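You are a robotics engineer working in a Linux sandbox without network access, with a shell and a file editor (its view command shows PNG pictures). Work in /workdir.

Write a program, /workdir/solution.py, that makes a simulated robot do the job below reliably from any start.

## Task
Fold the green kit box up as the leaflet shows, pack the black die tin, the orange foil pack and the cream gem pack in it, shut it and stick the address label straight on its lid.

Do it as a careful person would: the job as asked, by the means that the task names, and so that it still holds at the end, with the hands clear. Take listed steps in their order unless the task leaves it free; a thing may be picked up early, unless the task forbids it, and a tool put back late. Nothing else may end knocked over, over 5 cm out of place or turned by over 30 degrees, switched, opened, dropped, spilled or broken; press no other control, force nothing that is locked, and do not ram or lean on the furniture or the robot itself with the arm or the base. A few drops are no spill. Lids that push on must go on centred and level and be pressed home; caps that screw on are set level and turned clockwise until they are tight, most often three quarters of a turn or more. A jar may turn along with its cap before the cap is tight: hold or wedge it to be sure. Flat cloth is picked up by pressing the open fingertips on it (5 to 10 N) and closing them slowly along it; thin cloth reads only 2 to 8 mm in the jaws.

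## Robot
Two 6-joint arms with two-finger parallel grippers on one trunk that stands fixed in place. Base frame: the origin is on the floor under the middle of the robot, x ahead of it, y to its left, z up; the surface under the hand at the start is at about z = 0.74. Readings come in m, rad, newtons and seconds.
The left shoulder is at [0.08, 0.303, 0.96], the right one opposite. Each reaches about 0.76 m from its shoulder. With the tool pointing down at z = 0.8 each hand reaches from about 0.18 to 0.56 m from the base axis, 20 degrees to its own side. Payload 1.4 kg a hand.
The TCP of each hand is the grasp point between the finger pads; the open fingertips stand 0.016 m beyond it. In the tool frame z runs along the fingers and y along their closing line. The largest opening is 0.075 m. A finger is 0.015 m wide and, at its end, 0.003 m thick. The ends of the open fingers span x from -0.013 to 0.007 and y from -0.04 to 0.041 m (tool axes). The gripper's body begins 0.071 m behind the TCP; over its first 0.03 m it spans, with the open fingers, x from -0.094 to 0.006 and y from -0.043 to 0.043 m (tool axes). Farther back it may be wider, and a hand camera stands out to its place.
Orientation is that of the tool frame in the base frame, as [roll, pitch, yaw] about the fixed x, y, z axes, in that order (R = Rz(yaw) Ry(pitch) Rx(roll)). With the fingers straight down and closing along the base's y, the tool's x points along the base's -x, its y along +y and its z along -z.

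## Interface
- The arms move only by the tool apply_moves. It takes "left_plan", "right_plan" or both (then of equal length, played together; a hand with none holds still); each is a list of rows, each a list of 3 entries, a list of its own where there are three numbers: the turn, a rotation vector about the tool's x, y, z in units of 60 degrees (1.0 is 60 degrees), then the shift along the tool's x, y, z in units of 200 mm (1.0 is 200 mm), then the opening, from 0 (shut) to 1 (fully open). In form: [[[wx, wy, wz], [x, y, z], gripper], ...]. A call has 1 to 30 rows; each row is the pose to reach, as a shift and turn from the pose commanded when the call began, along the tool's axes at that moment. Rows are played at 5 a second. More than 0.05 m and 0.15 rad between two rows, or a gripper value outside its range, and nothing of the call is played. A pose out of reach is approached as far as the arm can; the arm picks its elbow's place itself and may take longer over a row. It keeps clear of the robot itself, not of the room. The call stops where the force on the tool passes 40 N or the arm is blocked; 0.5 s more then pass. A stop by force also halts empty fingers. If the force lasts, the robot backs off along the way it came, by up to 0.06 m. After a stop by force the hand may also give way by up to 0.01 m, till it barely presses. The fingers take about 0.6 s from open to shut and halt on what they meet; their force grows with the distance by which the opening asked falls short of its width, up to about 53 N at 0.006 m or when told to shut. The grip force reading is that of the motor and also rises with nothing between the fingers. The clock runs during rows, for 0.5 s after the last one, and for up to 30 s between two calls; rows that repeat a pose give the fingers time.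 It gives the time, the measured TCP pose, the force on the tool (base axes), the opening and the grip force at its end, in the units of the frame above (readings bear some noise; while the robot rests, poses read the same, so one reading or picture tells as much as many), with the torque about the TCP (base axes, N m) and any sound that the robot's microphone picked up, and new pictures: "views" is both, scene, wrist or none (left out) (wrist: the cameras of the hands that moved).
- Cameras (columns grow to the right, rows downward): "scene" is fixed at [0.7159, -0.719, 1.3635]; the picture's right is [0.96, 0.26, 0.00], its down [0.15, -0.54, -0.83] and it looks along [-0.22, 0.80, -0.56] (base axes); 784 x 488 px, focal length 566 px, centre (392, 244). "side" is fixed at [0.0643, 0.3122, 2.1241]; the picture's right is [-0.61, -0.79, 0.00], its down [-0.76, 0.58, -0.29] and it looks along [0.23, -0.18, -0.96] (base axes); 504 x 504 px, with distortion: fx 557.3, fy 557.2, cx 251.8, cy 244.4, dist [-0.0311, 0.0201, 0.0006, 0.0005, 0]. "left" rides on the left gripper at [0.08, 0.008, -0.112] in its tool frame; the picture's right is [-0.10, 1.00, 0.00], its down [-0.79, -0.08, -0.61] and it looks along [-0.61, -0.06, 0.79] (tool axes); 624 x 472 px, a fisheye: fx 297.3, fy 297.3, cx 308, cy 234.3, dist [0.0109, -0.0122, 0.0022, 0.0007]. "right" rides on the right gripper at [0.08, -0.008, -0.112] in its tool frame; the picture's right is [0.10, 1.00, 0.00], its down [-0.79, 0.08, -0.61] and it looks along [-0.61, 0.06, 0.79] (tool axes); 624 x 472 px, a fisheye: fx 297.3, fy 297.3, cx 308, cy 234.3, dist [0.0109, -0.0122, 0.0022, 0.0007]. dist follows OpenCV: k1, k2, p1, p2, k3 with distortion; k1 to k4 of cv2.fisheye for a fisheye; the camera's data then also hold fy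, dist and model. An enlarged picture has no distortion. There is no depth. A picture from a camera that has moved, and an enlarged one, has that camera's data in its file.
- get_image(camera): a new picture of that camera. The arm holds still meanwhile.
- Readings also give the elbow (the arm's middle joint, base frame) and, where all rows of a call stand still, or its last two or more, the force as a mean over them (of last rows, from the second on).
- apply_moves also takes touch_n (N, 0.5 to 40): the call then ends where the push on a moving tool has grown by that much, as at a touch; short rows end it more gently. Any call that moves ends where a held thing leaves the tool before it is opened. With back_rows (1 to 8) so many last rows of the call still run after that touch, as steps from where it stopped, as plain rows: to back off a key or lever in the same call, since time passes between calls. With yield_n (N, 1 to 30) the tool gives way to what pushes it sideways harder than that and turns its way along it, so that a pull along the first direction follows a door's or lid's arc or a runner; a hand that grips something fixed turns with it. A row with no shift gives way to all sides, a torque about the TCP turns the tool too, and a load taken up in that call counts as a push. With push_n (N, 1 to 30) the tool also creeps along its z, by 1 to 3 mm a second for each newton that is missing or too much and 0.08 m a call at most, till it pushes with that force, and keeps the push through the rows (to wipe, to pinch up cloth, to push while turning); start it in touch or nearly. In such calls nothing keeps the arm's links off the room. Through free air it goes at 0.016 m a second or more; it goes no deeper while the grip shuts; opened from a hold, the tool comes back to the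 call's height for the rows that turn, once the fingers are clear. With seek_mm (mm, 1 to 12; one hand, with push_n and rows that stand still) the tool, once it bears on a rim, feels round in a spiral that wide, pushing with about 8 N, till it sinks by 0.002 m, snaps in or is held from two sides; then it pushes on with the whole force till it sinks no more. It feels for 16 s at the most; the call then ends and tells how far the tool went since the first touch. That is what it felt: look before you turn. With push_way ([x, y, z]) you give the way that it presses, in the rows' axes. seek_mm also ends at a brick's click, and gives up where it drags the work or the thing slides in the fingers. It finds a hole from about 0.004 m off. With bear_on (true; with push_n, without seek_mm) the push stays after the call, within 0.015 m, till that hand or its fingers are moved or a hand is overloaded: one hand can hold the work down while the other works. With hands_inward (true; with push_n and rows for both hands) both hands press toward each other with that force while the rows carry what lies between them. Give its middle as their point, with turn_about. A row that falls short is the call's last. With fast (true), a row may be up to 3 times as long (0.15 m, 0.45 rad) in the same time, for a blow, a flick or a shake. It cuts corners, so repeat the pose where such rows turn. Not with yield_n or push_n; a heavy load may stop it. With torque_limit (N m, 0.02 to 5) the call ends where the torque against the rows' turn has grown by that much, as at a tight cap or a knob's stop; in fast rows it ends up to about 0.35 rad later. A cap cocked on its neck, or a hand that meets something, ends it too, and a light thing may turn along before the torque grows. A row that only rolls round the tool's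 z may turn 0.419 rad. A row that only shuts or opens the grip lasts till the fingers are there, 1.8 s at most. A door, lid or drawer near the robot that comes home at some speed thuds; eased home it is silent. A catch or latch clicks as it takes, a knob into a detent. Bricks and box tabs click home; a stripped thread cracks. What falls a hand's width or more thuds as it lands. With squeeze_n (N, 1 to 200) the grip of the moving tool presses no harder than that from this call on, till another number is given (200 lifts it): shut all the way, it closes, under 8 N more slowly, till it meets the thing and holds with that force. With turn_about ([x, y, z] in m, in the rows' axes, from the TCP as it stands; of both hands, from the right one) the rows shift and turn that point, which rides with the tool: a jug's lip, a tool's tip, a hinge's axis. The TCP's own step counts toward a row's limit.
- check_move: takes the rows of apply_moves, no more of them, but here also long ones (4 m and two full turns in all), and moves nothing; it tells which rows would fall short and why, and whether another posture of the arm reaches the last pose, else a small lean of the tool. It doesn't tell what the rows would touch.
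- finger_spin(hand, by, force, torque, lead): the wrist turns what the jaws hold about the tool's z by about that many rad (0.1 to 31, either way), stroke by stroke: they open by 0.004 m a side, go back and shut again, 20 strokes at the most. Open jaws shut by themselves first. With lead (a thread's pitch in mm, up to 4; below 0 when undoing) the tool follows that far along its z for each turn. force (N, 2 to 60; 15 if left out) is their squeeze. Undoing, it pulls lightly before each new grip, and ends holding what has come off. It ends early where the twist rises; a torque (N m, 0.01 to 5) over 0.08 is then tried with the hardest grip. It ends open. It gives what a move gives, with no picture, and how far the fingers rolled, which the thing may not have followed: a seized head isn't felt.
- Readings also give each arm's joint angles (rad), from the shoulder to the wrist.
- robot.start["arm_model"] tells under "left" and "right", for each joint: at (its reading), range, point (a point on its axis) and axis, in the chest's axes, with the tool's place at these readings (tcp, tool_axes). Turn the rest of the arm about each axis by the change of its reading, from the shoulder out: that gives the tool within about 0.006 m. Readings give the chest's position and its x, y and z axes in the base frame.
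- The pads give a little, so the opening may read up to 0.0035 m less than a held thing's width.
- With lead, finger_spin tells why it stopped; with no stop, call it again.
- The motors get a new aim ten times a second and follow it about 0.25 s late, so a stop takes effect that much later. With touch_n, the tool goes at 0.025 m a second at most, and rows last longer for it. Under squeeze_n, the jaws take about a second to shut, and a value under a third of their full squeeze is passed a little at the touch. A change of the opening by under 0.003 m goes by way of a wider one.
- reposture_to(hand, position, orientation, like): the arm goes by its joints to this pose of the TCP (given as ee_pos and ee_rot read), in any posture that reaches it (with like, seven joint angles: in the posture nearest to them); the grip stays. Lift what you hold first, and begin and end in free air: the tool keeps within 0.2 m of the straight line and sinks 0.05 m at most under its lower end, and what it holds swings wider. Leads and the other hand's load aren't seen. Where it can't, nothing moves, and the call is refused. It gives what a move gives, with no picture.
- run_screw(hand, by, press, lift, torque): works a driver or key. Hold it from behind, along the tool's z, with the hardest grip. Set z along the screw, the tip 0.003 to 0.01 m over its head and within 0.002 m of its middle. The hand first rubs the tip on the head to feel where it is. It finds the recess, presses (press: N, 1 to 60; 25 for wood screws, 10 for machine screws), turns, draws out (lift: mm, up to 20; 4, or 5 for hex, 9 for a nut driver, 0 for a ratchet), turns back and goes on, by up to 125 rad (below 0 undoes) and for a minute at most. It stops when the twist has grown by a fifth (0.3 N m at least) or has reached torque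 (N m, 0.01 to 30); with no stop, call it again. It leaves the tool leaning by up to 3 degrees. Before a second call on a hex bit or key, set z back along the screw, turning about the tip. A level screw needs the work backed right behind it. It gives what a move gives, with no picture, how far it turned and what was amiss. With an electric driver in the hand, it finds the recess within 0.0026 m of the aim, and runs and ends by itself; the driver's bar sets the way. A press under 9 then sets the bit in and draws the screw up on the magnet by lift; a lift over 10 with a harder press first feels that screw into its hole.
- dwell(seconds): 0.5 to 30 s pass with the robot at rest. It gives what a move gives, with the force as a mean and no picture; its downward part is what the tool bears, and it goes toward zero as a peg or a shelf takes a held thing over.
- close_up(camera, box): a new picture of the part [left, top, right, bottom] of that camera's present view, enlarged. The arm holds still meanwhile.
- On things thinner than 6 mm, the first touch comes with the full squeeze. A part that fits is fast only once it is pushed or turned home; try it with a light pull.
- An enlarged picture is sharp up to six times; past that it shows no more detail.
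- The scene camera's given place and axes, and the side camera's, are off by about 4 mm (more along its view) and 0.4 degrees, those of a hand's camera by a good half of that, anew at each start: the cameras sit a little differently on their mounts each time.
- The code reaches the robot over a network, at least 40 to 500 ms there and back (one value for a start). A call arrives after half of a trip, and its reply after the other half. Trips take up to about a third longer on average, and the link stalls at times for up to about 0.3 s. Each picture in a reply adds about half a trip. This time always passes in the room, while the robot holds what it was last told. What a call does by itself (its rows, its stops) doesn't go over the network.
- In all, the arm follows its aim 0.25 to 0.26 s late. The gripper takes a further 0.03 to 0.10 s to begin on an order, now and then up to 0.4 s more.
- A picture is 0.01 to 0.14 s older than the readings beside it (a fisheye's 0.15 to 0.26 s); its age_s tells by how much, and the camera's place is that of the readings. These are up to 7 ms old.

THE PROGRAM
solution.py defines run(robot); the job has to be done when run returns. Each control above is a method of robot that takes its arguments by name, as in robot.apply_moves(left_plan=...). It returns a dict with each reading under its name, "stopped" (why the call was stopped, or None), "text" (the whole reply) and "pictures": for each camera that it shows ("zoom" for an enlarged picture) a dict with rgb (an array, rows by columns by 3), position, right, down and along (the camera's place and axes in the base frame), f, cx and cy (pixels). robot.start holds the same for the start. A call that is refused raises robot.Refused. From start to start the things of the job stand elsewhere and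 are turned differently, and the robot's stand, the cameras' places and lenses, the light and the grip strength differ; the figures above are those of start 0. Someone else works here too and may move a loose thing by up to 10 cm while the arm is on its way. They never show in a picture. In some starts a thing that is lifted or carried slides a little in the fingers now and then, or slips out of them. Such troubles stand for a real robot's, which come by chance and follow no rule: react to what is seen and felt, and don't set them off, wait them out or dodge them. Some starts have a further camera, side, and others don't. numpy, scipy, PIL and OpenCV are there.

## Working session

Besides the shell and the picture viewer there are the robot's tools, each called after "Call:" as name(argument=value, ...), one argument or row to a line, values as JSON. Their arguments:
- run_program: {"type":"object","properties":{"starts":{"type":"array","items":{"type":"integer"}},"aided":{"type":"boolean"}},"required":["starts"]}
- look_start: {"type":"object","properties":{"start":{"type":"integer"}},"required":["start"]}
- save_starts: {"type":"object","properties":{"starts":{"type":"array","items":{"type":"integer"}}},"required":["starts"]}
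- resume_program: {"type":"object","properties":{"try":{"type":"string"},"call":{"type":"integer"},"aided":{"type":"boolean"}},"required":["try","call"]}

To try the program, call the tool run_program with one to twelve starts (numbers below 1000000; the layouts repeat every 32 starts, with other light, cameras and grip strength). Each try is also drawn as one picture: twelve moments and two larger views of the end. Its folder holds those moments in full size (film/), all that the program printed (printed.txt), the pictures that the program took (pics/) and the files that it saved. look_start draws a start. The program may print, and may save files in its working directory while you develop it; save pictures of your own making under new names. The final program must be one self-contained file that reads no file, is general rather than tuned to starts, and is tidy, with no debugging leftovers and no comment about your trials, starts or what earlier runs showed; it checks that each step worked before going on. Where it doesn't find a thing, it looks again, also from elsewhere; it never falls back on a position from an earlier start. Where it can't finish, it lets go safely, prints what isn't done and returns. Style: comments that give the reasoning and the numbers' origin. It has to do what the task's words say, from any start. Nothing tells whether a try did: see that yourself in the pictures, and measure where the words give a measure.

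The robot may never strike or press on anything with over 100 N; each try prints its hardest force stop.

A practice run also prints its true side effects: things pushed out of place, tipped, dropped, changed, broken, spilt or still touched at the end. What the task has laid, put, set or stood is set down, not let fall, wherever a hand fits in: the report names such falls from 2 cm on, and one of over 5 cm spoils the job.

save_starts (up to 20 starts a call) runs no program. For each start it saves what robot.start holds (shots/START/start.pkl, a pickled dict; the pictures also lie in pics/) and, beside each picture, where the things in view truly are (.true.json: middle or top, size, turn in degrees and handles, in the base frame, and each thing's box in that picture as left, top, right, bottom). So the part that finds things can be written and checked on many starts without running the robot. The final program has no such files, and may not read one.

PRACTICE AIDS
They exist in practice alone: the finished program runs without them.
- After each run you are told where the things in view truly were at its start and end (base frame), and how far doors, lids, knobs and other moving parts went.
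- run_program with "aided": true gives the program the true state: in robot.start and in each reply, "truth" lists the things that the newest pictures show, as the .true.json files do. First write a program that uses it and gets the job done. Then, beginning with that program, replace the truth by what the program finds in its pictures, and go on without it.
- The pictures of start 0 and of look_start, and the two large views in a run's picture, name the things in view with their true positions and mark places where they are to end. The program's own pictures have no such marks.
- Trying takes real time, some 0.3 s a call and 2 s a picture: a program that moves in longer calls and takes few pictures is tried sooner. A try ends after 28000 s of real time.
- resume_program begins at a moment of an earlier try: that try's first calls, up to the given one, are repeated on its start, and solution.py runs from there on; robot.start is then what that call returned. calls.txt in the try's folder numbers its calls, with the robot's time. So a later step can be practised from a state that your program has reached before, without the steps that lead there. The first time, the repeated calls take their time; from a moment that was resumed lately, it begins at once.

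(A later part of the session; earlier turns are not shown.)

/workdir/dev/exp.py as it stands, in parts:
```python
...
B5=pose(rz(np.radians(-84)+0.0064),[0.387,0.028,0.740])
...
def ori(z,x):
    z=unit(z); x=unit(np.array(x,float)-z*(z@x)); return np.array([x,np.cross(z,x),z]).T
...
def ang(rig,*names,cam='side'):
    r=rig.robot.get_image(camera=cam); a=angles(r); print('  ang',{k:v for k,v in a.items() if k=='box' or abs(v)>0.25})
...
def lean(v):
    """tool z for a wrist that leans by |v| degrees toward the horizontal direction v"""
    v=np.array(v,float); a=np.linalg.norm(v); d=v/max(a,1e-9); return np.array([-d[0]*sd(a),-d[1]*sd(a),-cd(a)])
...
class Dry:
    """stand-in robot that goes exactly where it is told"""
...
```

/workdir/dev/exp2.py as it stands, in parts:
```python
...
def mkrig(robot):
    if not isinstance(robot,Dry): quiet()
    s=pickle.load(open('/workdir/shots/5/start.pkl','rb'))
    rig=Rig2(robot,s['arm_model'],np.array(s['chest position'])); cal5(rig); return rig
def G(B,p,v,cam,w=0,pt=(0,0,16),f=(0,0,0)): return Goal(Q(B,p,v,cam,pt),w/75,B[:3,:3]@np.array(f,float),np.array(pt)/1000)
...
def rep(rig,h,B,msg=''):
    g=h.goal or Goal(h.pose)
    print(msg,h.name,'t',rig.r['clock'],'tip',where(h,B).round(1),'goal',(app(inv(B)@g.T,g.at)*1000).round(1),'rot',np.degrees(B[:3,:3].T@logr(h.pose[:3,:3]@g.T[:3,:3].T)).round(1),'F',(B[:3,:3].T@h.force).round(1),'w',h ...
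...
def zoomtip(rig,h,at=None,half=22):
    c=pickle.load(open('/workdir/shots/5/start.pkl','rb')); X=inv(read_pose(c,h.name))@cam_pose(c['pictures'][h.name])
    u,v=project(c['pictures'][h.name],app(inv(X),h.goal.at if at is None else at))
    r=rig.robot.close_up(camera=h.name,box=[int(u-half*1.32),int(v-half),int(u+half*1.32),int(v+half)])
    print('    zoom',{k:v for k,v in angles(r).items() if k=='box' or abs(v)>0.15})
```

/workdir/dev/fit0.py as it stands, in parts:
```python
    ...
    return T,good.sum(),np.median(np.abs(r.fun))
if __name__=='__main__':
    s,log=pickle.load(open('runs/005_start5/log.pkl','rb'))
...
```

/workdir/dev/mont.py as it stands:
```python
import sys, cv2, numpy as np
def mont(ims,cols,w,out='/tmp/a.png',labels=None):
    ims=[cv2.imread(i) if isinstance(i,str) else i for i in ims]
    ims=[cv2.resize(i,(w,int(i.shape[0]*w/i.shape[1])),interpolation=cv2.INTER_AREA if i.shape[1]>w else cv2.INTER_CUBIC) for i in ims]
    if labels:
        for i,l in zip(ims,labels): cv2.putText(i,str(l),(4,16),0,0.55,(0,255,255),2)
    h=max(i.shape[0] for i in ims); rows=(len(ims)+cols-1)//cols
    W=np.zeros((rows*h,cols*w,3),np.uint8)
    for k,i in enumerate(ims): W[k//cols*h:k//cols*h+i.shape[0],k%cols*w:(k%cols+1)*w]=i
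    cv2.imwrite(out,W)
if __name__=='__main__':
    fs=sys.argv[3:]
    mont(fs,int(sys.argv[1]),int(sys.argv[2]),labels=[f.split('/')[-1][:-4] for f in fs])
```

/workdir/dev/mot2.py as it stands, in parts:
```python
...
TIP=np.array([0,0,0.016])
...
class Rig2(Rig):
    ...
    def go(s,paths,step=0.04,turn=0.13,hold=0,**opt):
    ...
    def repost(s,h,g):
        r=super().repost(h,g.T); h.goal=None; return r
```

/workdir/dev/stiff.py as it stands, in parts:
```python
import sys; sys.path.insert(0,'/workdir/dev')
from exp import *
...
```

```bash
cd /workdir; d=$(ls -d runs/*|tail -1); cat $d/log.txt; python dev/mont.py 4 450 $d/pics/*zoom.png
```

```text
press right t 8.0 tip [44.  33.5 -1.3] goal [40. 35.  2.] rot [-0.  -1.1  0.1] F [ 0.1  0.4 22. ] w 0.0
    zoom {'box': ([0.387, 0.028, 0.741], -84.0, 0)}
 left t 11.4 tip [ -45.5 -136.5    0.2] goal [ -45.  -134.5   -0. ] rot [-0.5 -0.1  0.1] F [-1.8 -3.   9.7] w 0.032
    zoom {'box': ([0.387, 0.028, 0.741], -84.0, 0)}
 left t 13.2 tip [ -45.8 -131.     1. ] goal [ -45.  -130.9    0.2] rot [-0.2  0.   0.3] F [-1.4 -3.3  1.8] w 0.0322
    zoom {'box': ([0.387, 0.028, 0.741], -84.0, 0)}
 left t 15.2 tip [ -46.2 -130.2    1. ] goal [ -45.  -130.9    0.2] rot [-0.2  0.1  0.1] F [ 3.7 -4.2  3.6] w 0.0324
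    zoom {'box': ([0.387, 0.028, 0.741], -84.0, 0)}
 left t 17.1 tip [ -46.2 -129.6    1. ] goal [ -45.  -130.9    0.2] rot [0.1 0.2 0. ] F [ 3.5 -6.3  5.3] w 0.0324
    zoom {'box': ([0.387, 0.028, 0.741], -84.0, 0)}
0 left t 19.0 tip [ -46.3 -130.4    0.8] goal [ -45.  -130.9    0.2] rot [ 0.1  0.3 -0.2] F [ 1.9 -3.2  5.2] w 0.0324
    zoom {'box': ([0.387, 0.028, 0.741], -84.0, 0)}
2 left t 20.8 tip [ -46.3 -130.     1.2] goal [ -45.  -130.9    2.6] rot [ 0.1  0.2 -0.1] F [-0.1 -5.2  0.5] w 0.0324
    zoom {'box': ([0.387, 0.028, 0.741], -84.0, 0)}
4 left t 22.6 tip [ -45.7 -129.9    3.4] goal [ -45.  -130.7    5. ] rot [ 0.1  0.1 -0.1] F [-0.2 -3.6 -2.5] w 0.0324
    zoom {'box': ([0.387, 0.028, 0.741], -84.0, 0), 'front wall': 1.3}
6 left t 24.4 tip [ -46.3 -129.1    6.4] goal [ -45.  -130.5    7.4] rot [-0.   0.1  0.1] F [-0.4 -4.2 -3.2] w 0.0324
    zoom {'box': ([0.388, 0.028, 0.741], -84.0, 0), 'front wall': 3.6}
8 left t 26.2 tip [ -43.5 -118.6   10.9] goal [ -45.  -130.2    9.8] rot [ 2.8  0.1 -0.2] F [ 1.   0.7 -1.5] w 0.032
    zoom {'box': ([0.388, 0.028, 0.741], -84.0, 0), 'front wall': 1.0}
11 left t 28.1 tip [ -41.2 -116.5   13.1] goal [ -45.  -129.6   13.4] rot [ 3.3 -0.3 -0.4] F [ 0.9  0.4 -1.6] w 0.032
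    zoom {'box': ([0.388, 0.028, 0.741], -84.0, 0), 'front wall': 1.0}
14 left t 30.0 tip [ -40.3 -115.9   17.5] goal [ -45.  -128.8   17. ] rot [ 3.3 -0.5 -0.4] F [-0.2 -0.8 -1.8] w 0.032
    zoom {'box': ([0.388, 0.028, 0.741], -84.0, 0), 'front wall': 1.0}
```

View /tmp/a.png

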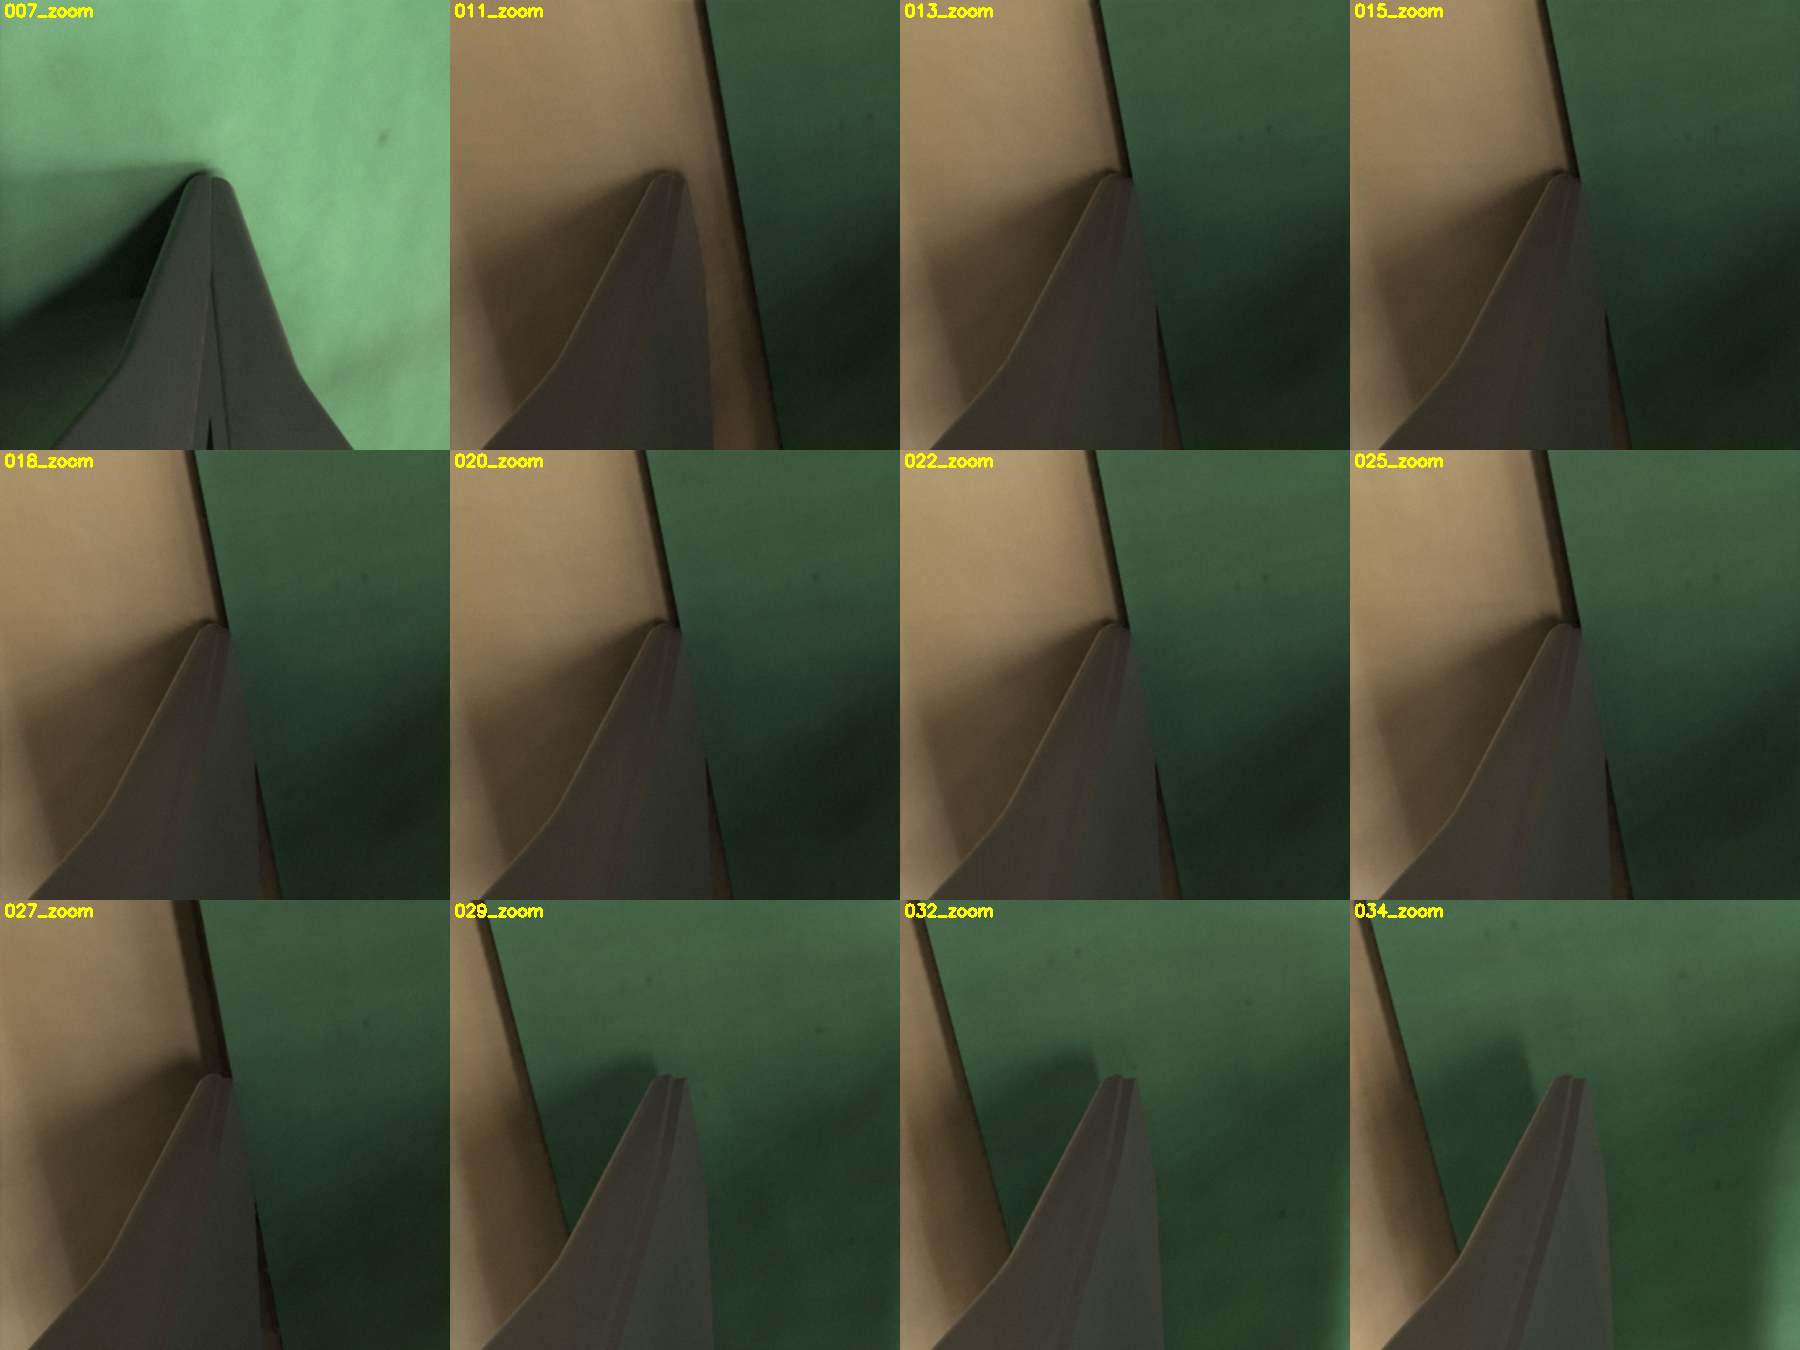

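```bash
cd /workdir; cat >> dev/exp2.py <<'E'
def prise(rig,h,B,hinge,out,length,cam,top,squeeze=8,down=22,dth=6,peek=False,back=4):
    out=np.array(out,float); hinge=np.array(hinge,float)
    w0=min(75,length+back+3)
    def at(b,w,ask,dz=0,f=0,shift=0,mid=False):
        v=out*(np.degrees(3/w)-b); sg=-np.sign(ori(lean(v),np.r_[cam,0])[:2,1]@out)
        g=G(B,np.r_[hinge+out*(length-w+shift),3+dz],v,cam,ask,(0,sg*(w/2+1),16),(0,0,-f))
        if mid: g.at=TIP
        return g
    rig.go({h:[at(0,w0,w0,40,shift=3),at(0,w0,w0,10,shift=3)]})
    rig.go({h:[at(0,w0,w0,0,shift=3),at(0,w0,w0,0,down/2,3,True),at(0,w0,w0,0,down,3,True)]},step=0.005); rep(rig,h,B,'down')
    rig.go({h:[at(0,w0,length-8,0,down,3,True)]},hold=6,squeeze_n=squeeze); rep(rig,h,B,'squeezed'); w=h.width*1000
    if peek:
        for b in range(0,top+1,dth):
            g=at(b,w,length-8,0,down); rig.go({h:[g]}); rep(rig,h,B,b); zoomtip(rig,h,g.at*[1,-1,1])
    else:
        rig.go({h:[at(b,w,length-8,0,down) for b in range(0,top+1,dth)]}); rep(rig,h,B,'rolled'); ang(rig,cam=h.name)
    rig.go({h:[at(top,w,75,0,5),at(top,w,75,10),at(top/2,w,75,70)]},squeeze_n=200); ang(rig,cam=h.name)
E
cat > solution.py <<'E'
import sys
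sys.path.insert(0,'/workdir/dev')
from exp2 import *
def run(robot):
    rig=mkrig(robot); L,R=rig.L,rig.R; B=B5
    rig.repost(L,G(B,(-45,-90,150),(0,0),(-1,0),75))
    prise(rig,L,B,(-45,-61.5),(0,-1),69.4,(-1,0),24,peek=True,dth=4)
    rig.go({L:[G(B,(-120,0,100),(0,0),(0,-1),75)]})
    prise(rig,L,B,(-95,92),(-1,0),57.4,(0,-1),36,squeeze=14)
    rig.go({L:[G(B,(-250,0,150),(0,0),(0,-1),75)]})
    rig.repost(R,G(B,(200,0,150),(0,0),(0,-1),75))
    prise(rig,R,B,(174,0),(1,0),67.2,(0,-1),36)
    prise(rig,R,B,(95,92),(1,0),57.4,(0,-1),30)
if __name__=='__main__': run(Dry())
E
python solution.py | grep -E 'gap|DRY'
```

```text
Traceback (most recent call last):
  File "/workdir/solution.py", line 14, in <module>
    if __name__=='__main__': run(Dry())
                             ~~~^^^^^^^
  File "/workdir/solution.py", line 9, in run
    prise(rig,L,B,(-95,92),(-1,0),57.4,(0,-1),36,squeeze=14)
    ~~~~~^^^^^^^^^^^^^^^^^^^^^^^^^^^^^^^^^^^^^^^^^^^^^^^^^^^
  File "/workdir/dev/exp2.py", line 53, in prise
    rig.go({h:[at(b,w,length-8,0,down) for b in range(0,top+1,dth)]}); rep(rig,h,B,'rolled'); ang(rig,cam=h.name)
    ~~~~~~^^^^^^^^^^^^^^^^^^^^^^^^^^^^^^^^^^^^^^^^^^^^^^^^^^^^^^^^^^^
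  File "/workdir/dev/mot2.py", line 35, in go
    for j in range(1,k+1): part[h].append(s.command(h,cur[h][2].toward(nxt[h],j/k),part[h][-1][1]))
                                          ~~~~~~~~~^^^^^^^^^^^^^^^^^^^^^^^^^^^^^^^^^^^^^^^^^^^^^^^
  File "/workdir/dev/mot2.py", line 21, in command
    if e>1e-3: raise RuntimeError(f'{h.name} cannot reach {g.T[:3,3]} {e:.3f} {q}')
               ^^^^^^^^^^^^^^^^^^^^^^^^^^^^^^^^^^^^^^^^^^^^^^^^^^^^^^^^^^^^^^^^^^^^
RuntimeError: left cannot reach [0.4656 0.1536 0.7703] 0.026 [0.481  1.5299 0.236  1.5359 2.0495 0.6448]
```

```bash
cd /workdir; ls dev; cat solution.py
```

```text
__pycache__
base.py
colfit.py
exp.py
exp2.py
fit0.py
fit1.py
maps.py
mont.py
mot.py
mot2.py
rect0.py
stiff.py
import sys
sys.path.insert(0,'/workdir/dev')
from exp2 import *
def run(robot):
    rig=mkrig(robot); L,R=rig.L,rig.R; B=B5
    rig.repost(L,G(B,(-45,-90,150),(0,0),(-1,0),75))
    prise(rig,L,B,(-45,-61.5),(0,-1),69.4,(-1,0),24,peek=True,dth=4)
    rig.go({L:[G(B,(-120,0,100),(0,0),(0,-1),75)]})
    prise(rig,L,B,(-95,92),(-1,0),57.4,(0,-1),36,squeeze=14)
    rig.go({L:[G(B,(-250,0,150),(0,0),(0,-1),75)]})
    rig.repost(R,G(B,(200,0,150),(0,0),(0,-1),75))
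    prise(rig,R,B,(174,0),(1,0),67.2,(0,-1),36)
    prise(rig,R,B,(95,92),(1,0),57.4,(0,-1),30)
if __name__=='__main__': run(Dry())
```

```bash
cd /workdir/dev; cat base.py mot.py mot2.py
```

```text
import numpy as np, cv2, pickle, json, time
from scipy.spatial.transform import Rotation as Rot
np.set_printoptions(precision=4, suppress=True, linewidth=200)

def rv(v): return Rot.from_rotvec(v).as_matrix()
def logr(R): return Rot.from_matrix(R).as_rotvec()
def rz(a): return rv([0,0,a])
def pose(R=None,p=None):
    T=np.eye(4)
    if R is not None: T[:3,:3]=R
    if p is not None: T[:3,3]=p
    return T
def inv(T): return pose(T[:3,:3].T,-T[:3,:3].T@T[:3,3])
def app(T,P): return np.asarray(P)@T[:3,:3].T+T[:3,3]
def unit(v): v=np.asarray(v,float); return v/np.linalg.norm(v)
def read_pose(r,h): return pose(Rot.from_euler('xyz',r[h+'_ee_rot']).as_matrix(),r[h+'_ee_pos'])
def cam_pose(c):
    U,_,V=np.linalg.svd(np.array([c['right'],c['down'],c['along']]).T)
    return pose(U@V,c['position'])
def project(c,q):
    """points in camera axes -> pixels"""
    q=np.asarray(q,float); m=c.get('model')
    if m=='fisheye':
        r=np.hypot(q[...,0],q[...,1]); t=np.arctan2(r,q[...,2]); k=c['dist']; t2=t*t
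        d=t*(1+t2*(k[0]+t2*(k[1]+t2*(k[2]+t2*k[3]))))
        xy=q[...,:2]*(d/np.maximum(r,1e-9))[...,None]
    else:
        xy=q[...,:2]/np.maximum(q[...,2:],1e-6)
        if m=='radial':
            k=c['dist']; x,y=xy[...,0],xy[...,1]; r2=np.minimum(x*x+y*y,4)
            g=1+r2*(k[0]+r2*(k[1]+r2*k[4]))
            xy=np.stack([x*g+2*k[2]*x*y+k[3]*(r2+2*x*x),y*g+k[2]*(r2+2*y*y)+2*k[3]*x*y],-1)
    return xy*[c['f'],c.get('fy',c['f'])]+[c['cx'],c['cy']]
def load(p):
    d=json.load(open(p+'.json')); d={k:(np.array(v) if isinstance(v,list) else v) for k,v in d.items()}
    d['rgb']=cv2.imread(p+'.png')[...,::-1].copy(); return d

J6=[0,1,3,4,5,6]
class Kin:
    def __init__(s,m,chest):
        s.q0=np.array(m['at'])[J6]; s.lim=np.array(m['range'])[J6]
        s.pt=np.array(m['point'])[J6]+chest; ax=np.array(m['axis'])[J6]; s.ax=ax/np.linalg.norm(ax,axis=1)[:,None]
        U,_,V=np.linalg.svd(np.array(m['tool_axes']).T); s.T0=pose(U@V,np.array(m['tcp'])+chest)
        s.K=[np.array([[0,-a[2],a[1]],[a[2],0,-a[0]],[-a[1],a[0],0]]) for a in s.ax]; s.K2=[k@k for k in s.K]
    def fk(s,q,jac=False):
        R=np.eye(3); p=np.zeros(3); A=np.empty((6,3)); P=np.empty((6,3))
        for i in range(6):
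            A[i]=R@s.ax[i]; P[i]=R@s.pt[i]+p
            d=q[i]-s.q0[i]; Ri=np.eye(3)+np.sin(d)*s.K[i]+(1-np.cos(d))*s.K2[i]
            R=R@Ri; p=P[i]-R@s.pt[i]
        T=pose(R,p)@s.T0
        if jac: return T,np.vstack([np.cross(A,T[:3,3]-P).T,A.T]),P
        return T
    def ik(s,T,q,n=40):
        q=np.array(q,float)
        for _ in range(n):
            F,J,_p=s.fk(q,True); e=np.r_[T[:3,3]-F[:3,3],0.2*logr(T[:3,:3]@F[:3,:3].T)]
            if np.linalg.norm(e)<1e-5: break
            J[3:]*=0.2
            dq=J.T@np.linalg.solve(J@J.T+1e-5*np.eye(6),e); dq*=min(1,0.4/np.abs(dq).max())
            q=np.clip(q+dq,s.lim[:,0],s.lim[:,1])
        return q,np.linalg.norm(e)
def joints(r,h): return np.array(r[h+'_joint angles'])[J6]
DOWN=np.diag([-1.,1,-1])
def down(yaw=0,tilt=0,roll=0):
    """fingers down; yaw (deg) about the vertical, tilt>0 points the fingers away from the camera side, roll about the tool's x"""
    return rz(np.radians(yaw))@rv([0,-np.radians(tilt),0])@rv([np.radians(roll),0,0])@DOWN
from base import *
def dT(x): return pose(rv(x[:3]),x[3:6])
def between(A,B,t): return pose(A[:3,:3]@rv(logr(A[:3,:3].T@B[:3,:3])*t),A[:3,3]+(B[:3,3]-A[:3,3])*t)
def gravity(k,q):
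    T,J,P=k.fk(q,True); A=J[3:].T
    pts=[(P[1]+P[2])/2,P[2],(P[2]+P[3])/2,P[3],P[4],P[5],app(T,[-0.03,0,-0.09])]; m=[0.6,0.6,0.5,0.45,0.4,0.4,0.6]; first=[1,1,2,2,3,4,5]
    tau=np.zeros(6)
    for p,mm,f in zip(pts,m,first):
        tau[:f+1]+=(A[:f+1]*np.cross(p-P[:f+1],[0,0,-9.81*mm])).sum(1)
    return tau
class Hand:
    def __init__(s,name,start,model,chest):
        s.name=name; s.kin=Kin(model[name],chest); s.cal=np.zeros(30); s.update(start); s.cmd=s.read.copy(); s.qc=s.q.copy(); s.grip=min(1.0,start[name+'_width']/0.075)
    def update(s,r):
        s.read=read_pose(r,s.name); s.q=joints(r,s.name); s.width=r[s.name+'_width']; s.force=np.array(r[s.name+'_wrist_force'])
    def true_of(s,q):
        y=s.cal; tau=gravity(s.kin,q); P=s.kin.fk(q+y[:6]+y[12:18]*tau+y[18:24]*np.tanh(tau/0.1))
        return pose(None,s.kin.pt[0])@dT(y[24:30])@pose(None,-s.kin.pt[0])@P
    @property
    def pose(s): return s.true_of(s.q)@inv(s.kin.fk(s.q))@s.read
    @property
    def aim(s): return s.true_of(s.qc)
    def solve(s,T,q):
        for _ in range(3):
            G=T@inv(s.true_of(q))@s.kin.fk(q); q,e=s.kin.ik(G,q)
        return G,q,e
class Rig:
    def __init__(s,robot,model=None,chest=None):
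        s.robot=robot; st=robot.start; s.r=st
        model=model or st['arm_model']; chest=np.array(st['chest position']) if chest is None else chest
        s.L=Hand('left',st,model,chest); s.R=Hand('right',st,model,chest); s.hands=[s.L,s.R]
    def take(s,r):
        s.r=r
        for h in s.hands: h.update(r)
        return r
    def move(s,paths,step=0.04,turn=0.14,hold=0,**opt):
        """paths: {hand:[pose or (pose,grip)]}, equal lengths, true poses"""
        n=len(next(iter(paths.values()))); seq={h:[] for h in paths}; cur={h:(h.aim,h.grip) for h in paths}
        for i in range(n):
            nxt={h:(p[i] if isinstance(p[i],tuple) else (p[i],cur[h][1])) for h,p in paths.items()}
            k=int(max(1,*[np.ceil(max(np.linalg.norm(nxt[h][0][:3,3]-cur[h][0][:3,3])/step,np.linalg.norm(logr(cur[h][0][:3,:3].T@nxt[h][0][:3,:3]))/turn)-1e-6) for h in paths]))
            for h in paths: seq[h]+=[(between(cur[h][0],nxt[h][0],j/k),cur[h][1]+(nxt[h][1]-cur[h][1])*j/k) for j in range(1,k+1)]
            cur=nxt
        sol={}
        for h in paths:
            seq[h]+=[seq[h][-1]]*hold; q=h.qc; sol[h]=[]
            for T,g in seq[h]:
                G,q,e=h.solve(T,q)
                if e>1e-3: raise RuntimeError(f'{h.name} cannot reach {T[:3,3]} {e} {q}')
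                sol[h].append((G,q,g))
        n=len(sol[h]); qs=[[x[1:] for x in sol[k]] if k in sol else [(k.qc,k.grip)]*n for k in s.hands]
        g=min(gap(s.L.kin,a,s.R.kin,b) for a,b in zip(*qs))
        if g[0]<0.012: print('    gap',round(g[0]*1000),g[1])
        for a in range(0,n,30):
            plan={}
            for h in paths:
                plan[h.name+'_plan']=[[(logr((inv(h.cmd)@G)[:3,:3])/np.radians(60)).tolist(),((inv(h.cmd)@G)[:3,3]/0.2).tolist(),float(np.clip(g,0,1))] for G,q,g in sol[h][a:a+30]]
            r=s.take(s.robot.apply_moves(**plan,**opt))
            for h in paths: h.cmd,h.qc,h.grip=sol[h][a:a+30][-1]
            extra=[l for l in r['text'].split('\n') if not l.startswith(('left_','right_','chest','clock','truth')) and 'joints allow' not in l and 'stops so far' not in l]
            if any(extra): print('   ',extra)
            if r['stopped'] or 'push_n' in opt or 'yield_n' in opt or 'out of reach' in r['text']:
                for h in paths: h.cmd=h.read.copy(); h.qc=h.q.copy()
                if r['stopped']: break
        return r
    def repost(s,h,T):
        G,q,e=h.solve(T,h.q)
        r=s.take(s.robot.reposture_to(hand=h.name,position=G[:3,3].tolist(),orientation=Rot.from_matrix(G[:3,:3]).as_euler('xyz').tolist()))
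        h.cmd=G; h.qc=q; return r
_T=np.array([[-12,61,22,13],[-23,93,-4,10],[-1,64,-48,12],[-61,54,-49,9],[-97,31,-87,15],[-18,37,-100,11],[-43,11,-116,9],[-53,12,-188,58],[20,18,-113,8],[23,2,-167,12],[136,13,-126,0],[90,0,-126,15],[0,0,0,15],[0,30,-20,15]])/1000
_T=np.vstack([_T,_T*[1,-1,1,1]])
def balls(k,q,g):
    T=_T.copy(); f=np.abs(T[:,1])>0.05; T[f,1]-=np.sign(T[f,1])*(1-g)*0.0375
    F,J,P=k.fk(q,True); w=[P[2]+(P[3]-P[2])*u for u in (.7,.85,1)]+[(P[3]+app(F,[-.044,0,-.166]))/2]
    return np.vstack([app(F,T[:,:3]),w]),np.r_[_T[:,3],.045,.07,.068,.043]
def gap(kl,ql,kr,qr):
    a,r=balls(kl,*ql); b,_=balls(kr,*qr)
    d=np.linalg.norm(a[:,None]-b,axis=-1)-r[:,None]-r; i,j=np.unravel_index(d.argmin(),d.shape); n=len(_T)
    return d.min(),[int(k%(n//2)) if k<n else 'w%d'%(k-n) for k in (i,j)]
from mot import *
STIFF=np.array([370,370,370,19,16,12.])
TIP=np.array([0,0,0.016])
class Goal:
    def __init__(s,T,grip=None,force=(0,0,0),at=TIP): s.T=T; s.grip=grip; s.force=np.array(force,float); s.at=np.array(at,float)
    def toward(s,o,t): 
        at=s.at if not o.force.any() else o.at if not s.force.any() else s.at+(o.at-s.at)*t
        return Goal(between(s.T,o.T,t),s.grip+(o.grip-s.grip)*t,s.force+(o.force-s.force)*t,at)
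    def shifted(s,d): return Goal(pose(None,d)@s.T,s.grip,s.force,s.at)
    def but(s,**k):
        g=Goal(s.T,s.grip,s.force,s.at)
        for a,b in k.items(): setattr(g,a,b if a=='grip' else np.array(b,float))
        return g
def apart(A,B): return np.linalg.norm(A[:3,3]-B[:3,3]),np.linalg.norm(logr(A[:3,:3].T@B[:3,:3]))
class Rig2(Rig):
    def __init__(s,*a):
        super().__init__(*a)
        for h in s.hands: h.goal=None
    def command(s,h,g,q):
        G,q,e=h.solve(g.T,q)
        if e>1e-3: raise RuntimeError(f'{h.name} cannot reach {g.T[:3,3]} {e:.3f} {q}')
        if g.force.any():
            F,J,_=h.kin.fk(q,True); G=h.kin.fk(q+J.T@np.r_[g.force,np.cross(F[:3,:3]@g.at,g.force)]/STIFF)
        return G,q,g
    def go(s,paths,step=0.04,turn=0.13,hold=0,**opt):
        n=max(len(p) for p in paths.values()); sol={}
        for h in paths: sol[h]=[(h.cmd,h.qc,h.goal or Goal(h.aim,h.grip))]
        for i in range(n):
            cur={h:sol[h][-1] for h in paths}; nxt={h:p[min(i,len(p)-1)] for h,p in paths.items()}
            nxt={h:g if g.grip is not None else g.but(grip=cur[h][2].grip) for h,g in nxt.items()}
            d=np.max([apart(cur[h][2].T,nxt[h].T) for h in paths],0); k=max(1,int(np.ceil(max(d[0]/step,d[1]/turn)-1e-6)))
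            while True:
                part={h:[cur[h]] for h in paths}
                for h in paths:
                    for j in range(1,k+1): part[h].append(s.command(h,cur[h][2].toward(nxt[h],j/k),part[h][-1][1]))
                d=np.max([apart(a[0],b[0]) for p in part.values() for a,b in zip(p,p[1:])],0)
                if d[0]<0.049 and d[1]<0.148: break
                k+=1
                if k>80: raise RuntimeError('jump')
            for h in paths: sol[h]+=part[h][1:]
        for h in paths: sol[h]=sol[h][1:]+sol[h][-1:]*hold
        n=len(sol[h]); qs=[[(x[1],x[2].grip) for x in sol[k]] if k in sol else [(k.qc,k.grip)]*n for k in s.hands]
        g=min((gap(s.L.kin,a,s.R.kin,b) for a,b in zip(*qs)),key=lambda x:x[0])
        if g[0]<0.012: print('    gap',round(g[0]*1000),g[1])
        for a in range(0,n,30):
            plan={}
            for h in paths:
                plan[h.name+'_plan']=[[(logr((inv(h.cmd)@G)[:3,:3])/np.radians(60)).tolist(),((inv(h.cmd)@G)[:3,3]/0.2).tolist(),float(np.clip(g.grip,0,1))] for G,q,g in sol[h][a:a+30]]
            r=s.take(s.robot.apply_moves(**plan,**opt))
            for h in paths: h.cmd,h.qc,h.goal=sol[h][a:a+30][-1]; h.grip=h.goal.grip
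            extra=[l[:200] for l in r['text'].split('\n') if not l.startswith(('left_','right_','chest','clock','truth')) and 'joints allow' not in l and 'stops so far' not in l]
            if any(extra): print('   ',extra)
            if r['stopped'] or 'out of reach' in r['text']:
                for h in paths: h.cmd=h.read.copy(); h.qc=h.q.copy(); h.goal=None
                if r['stopped']: break
        return r
    def repost(s,h,g):
        r=super().repost(h,g.T); h.goal=None; return r
```

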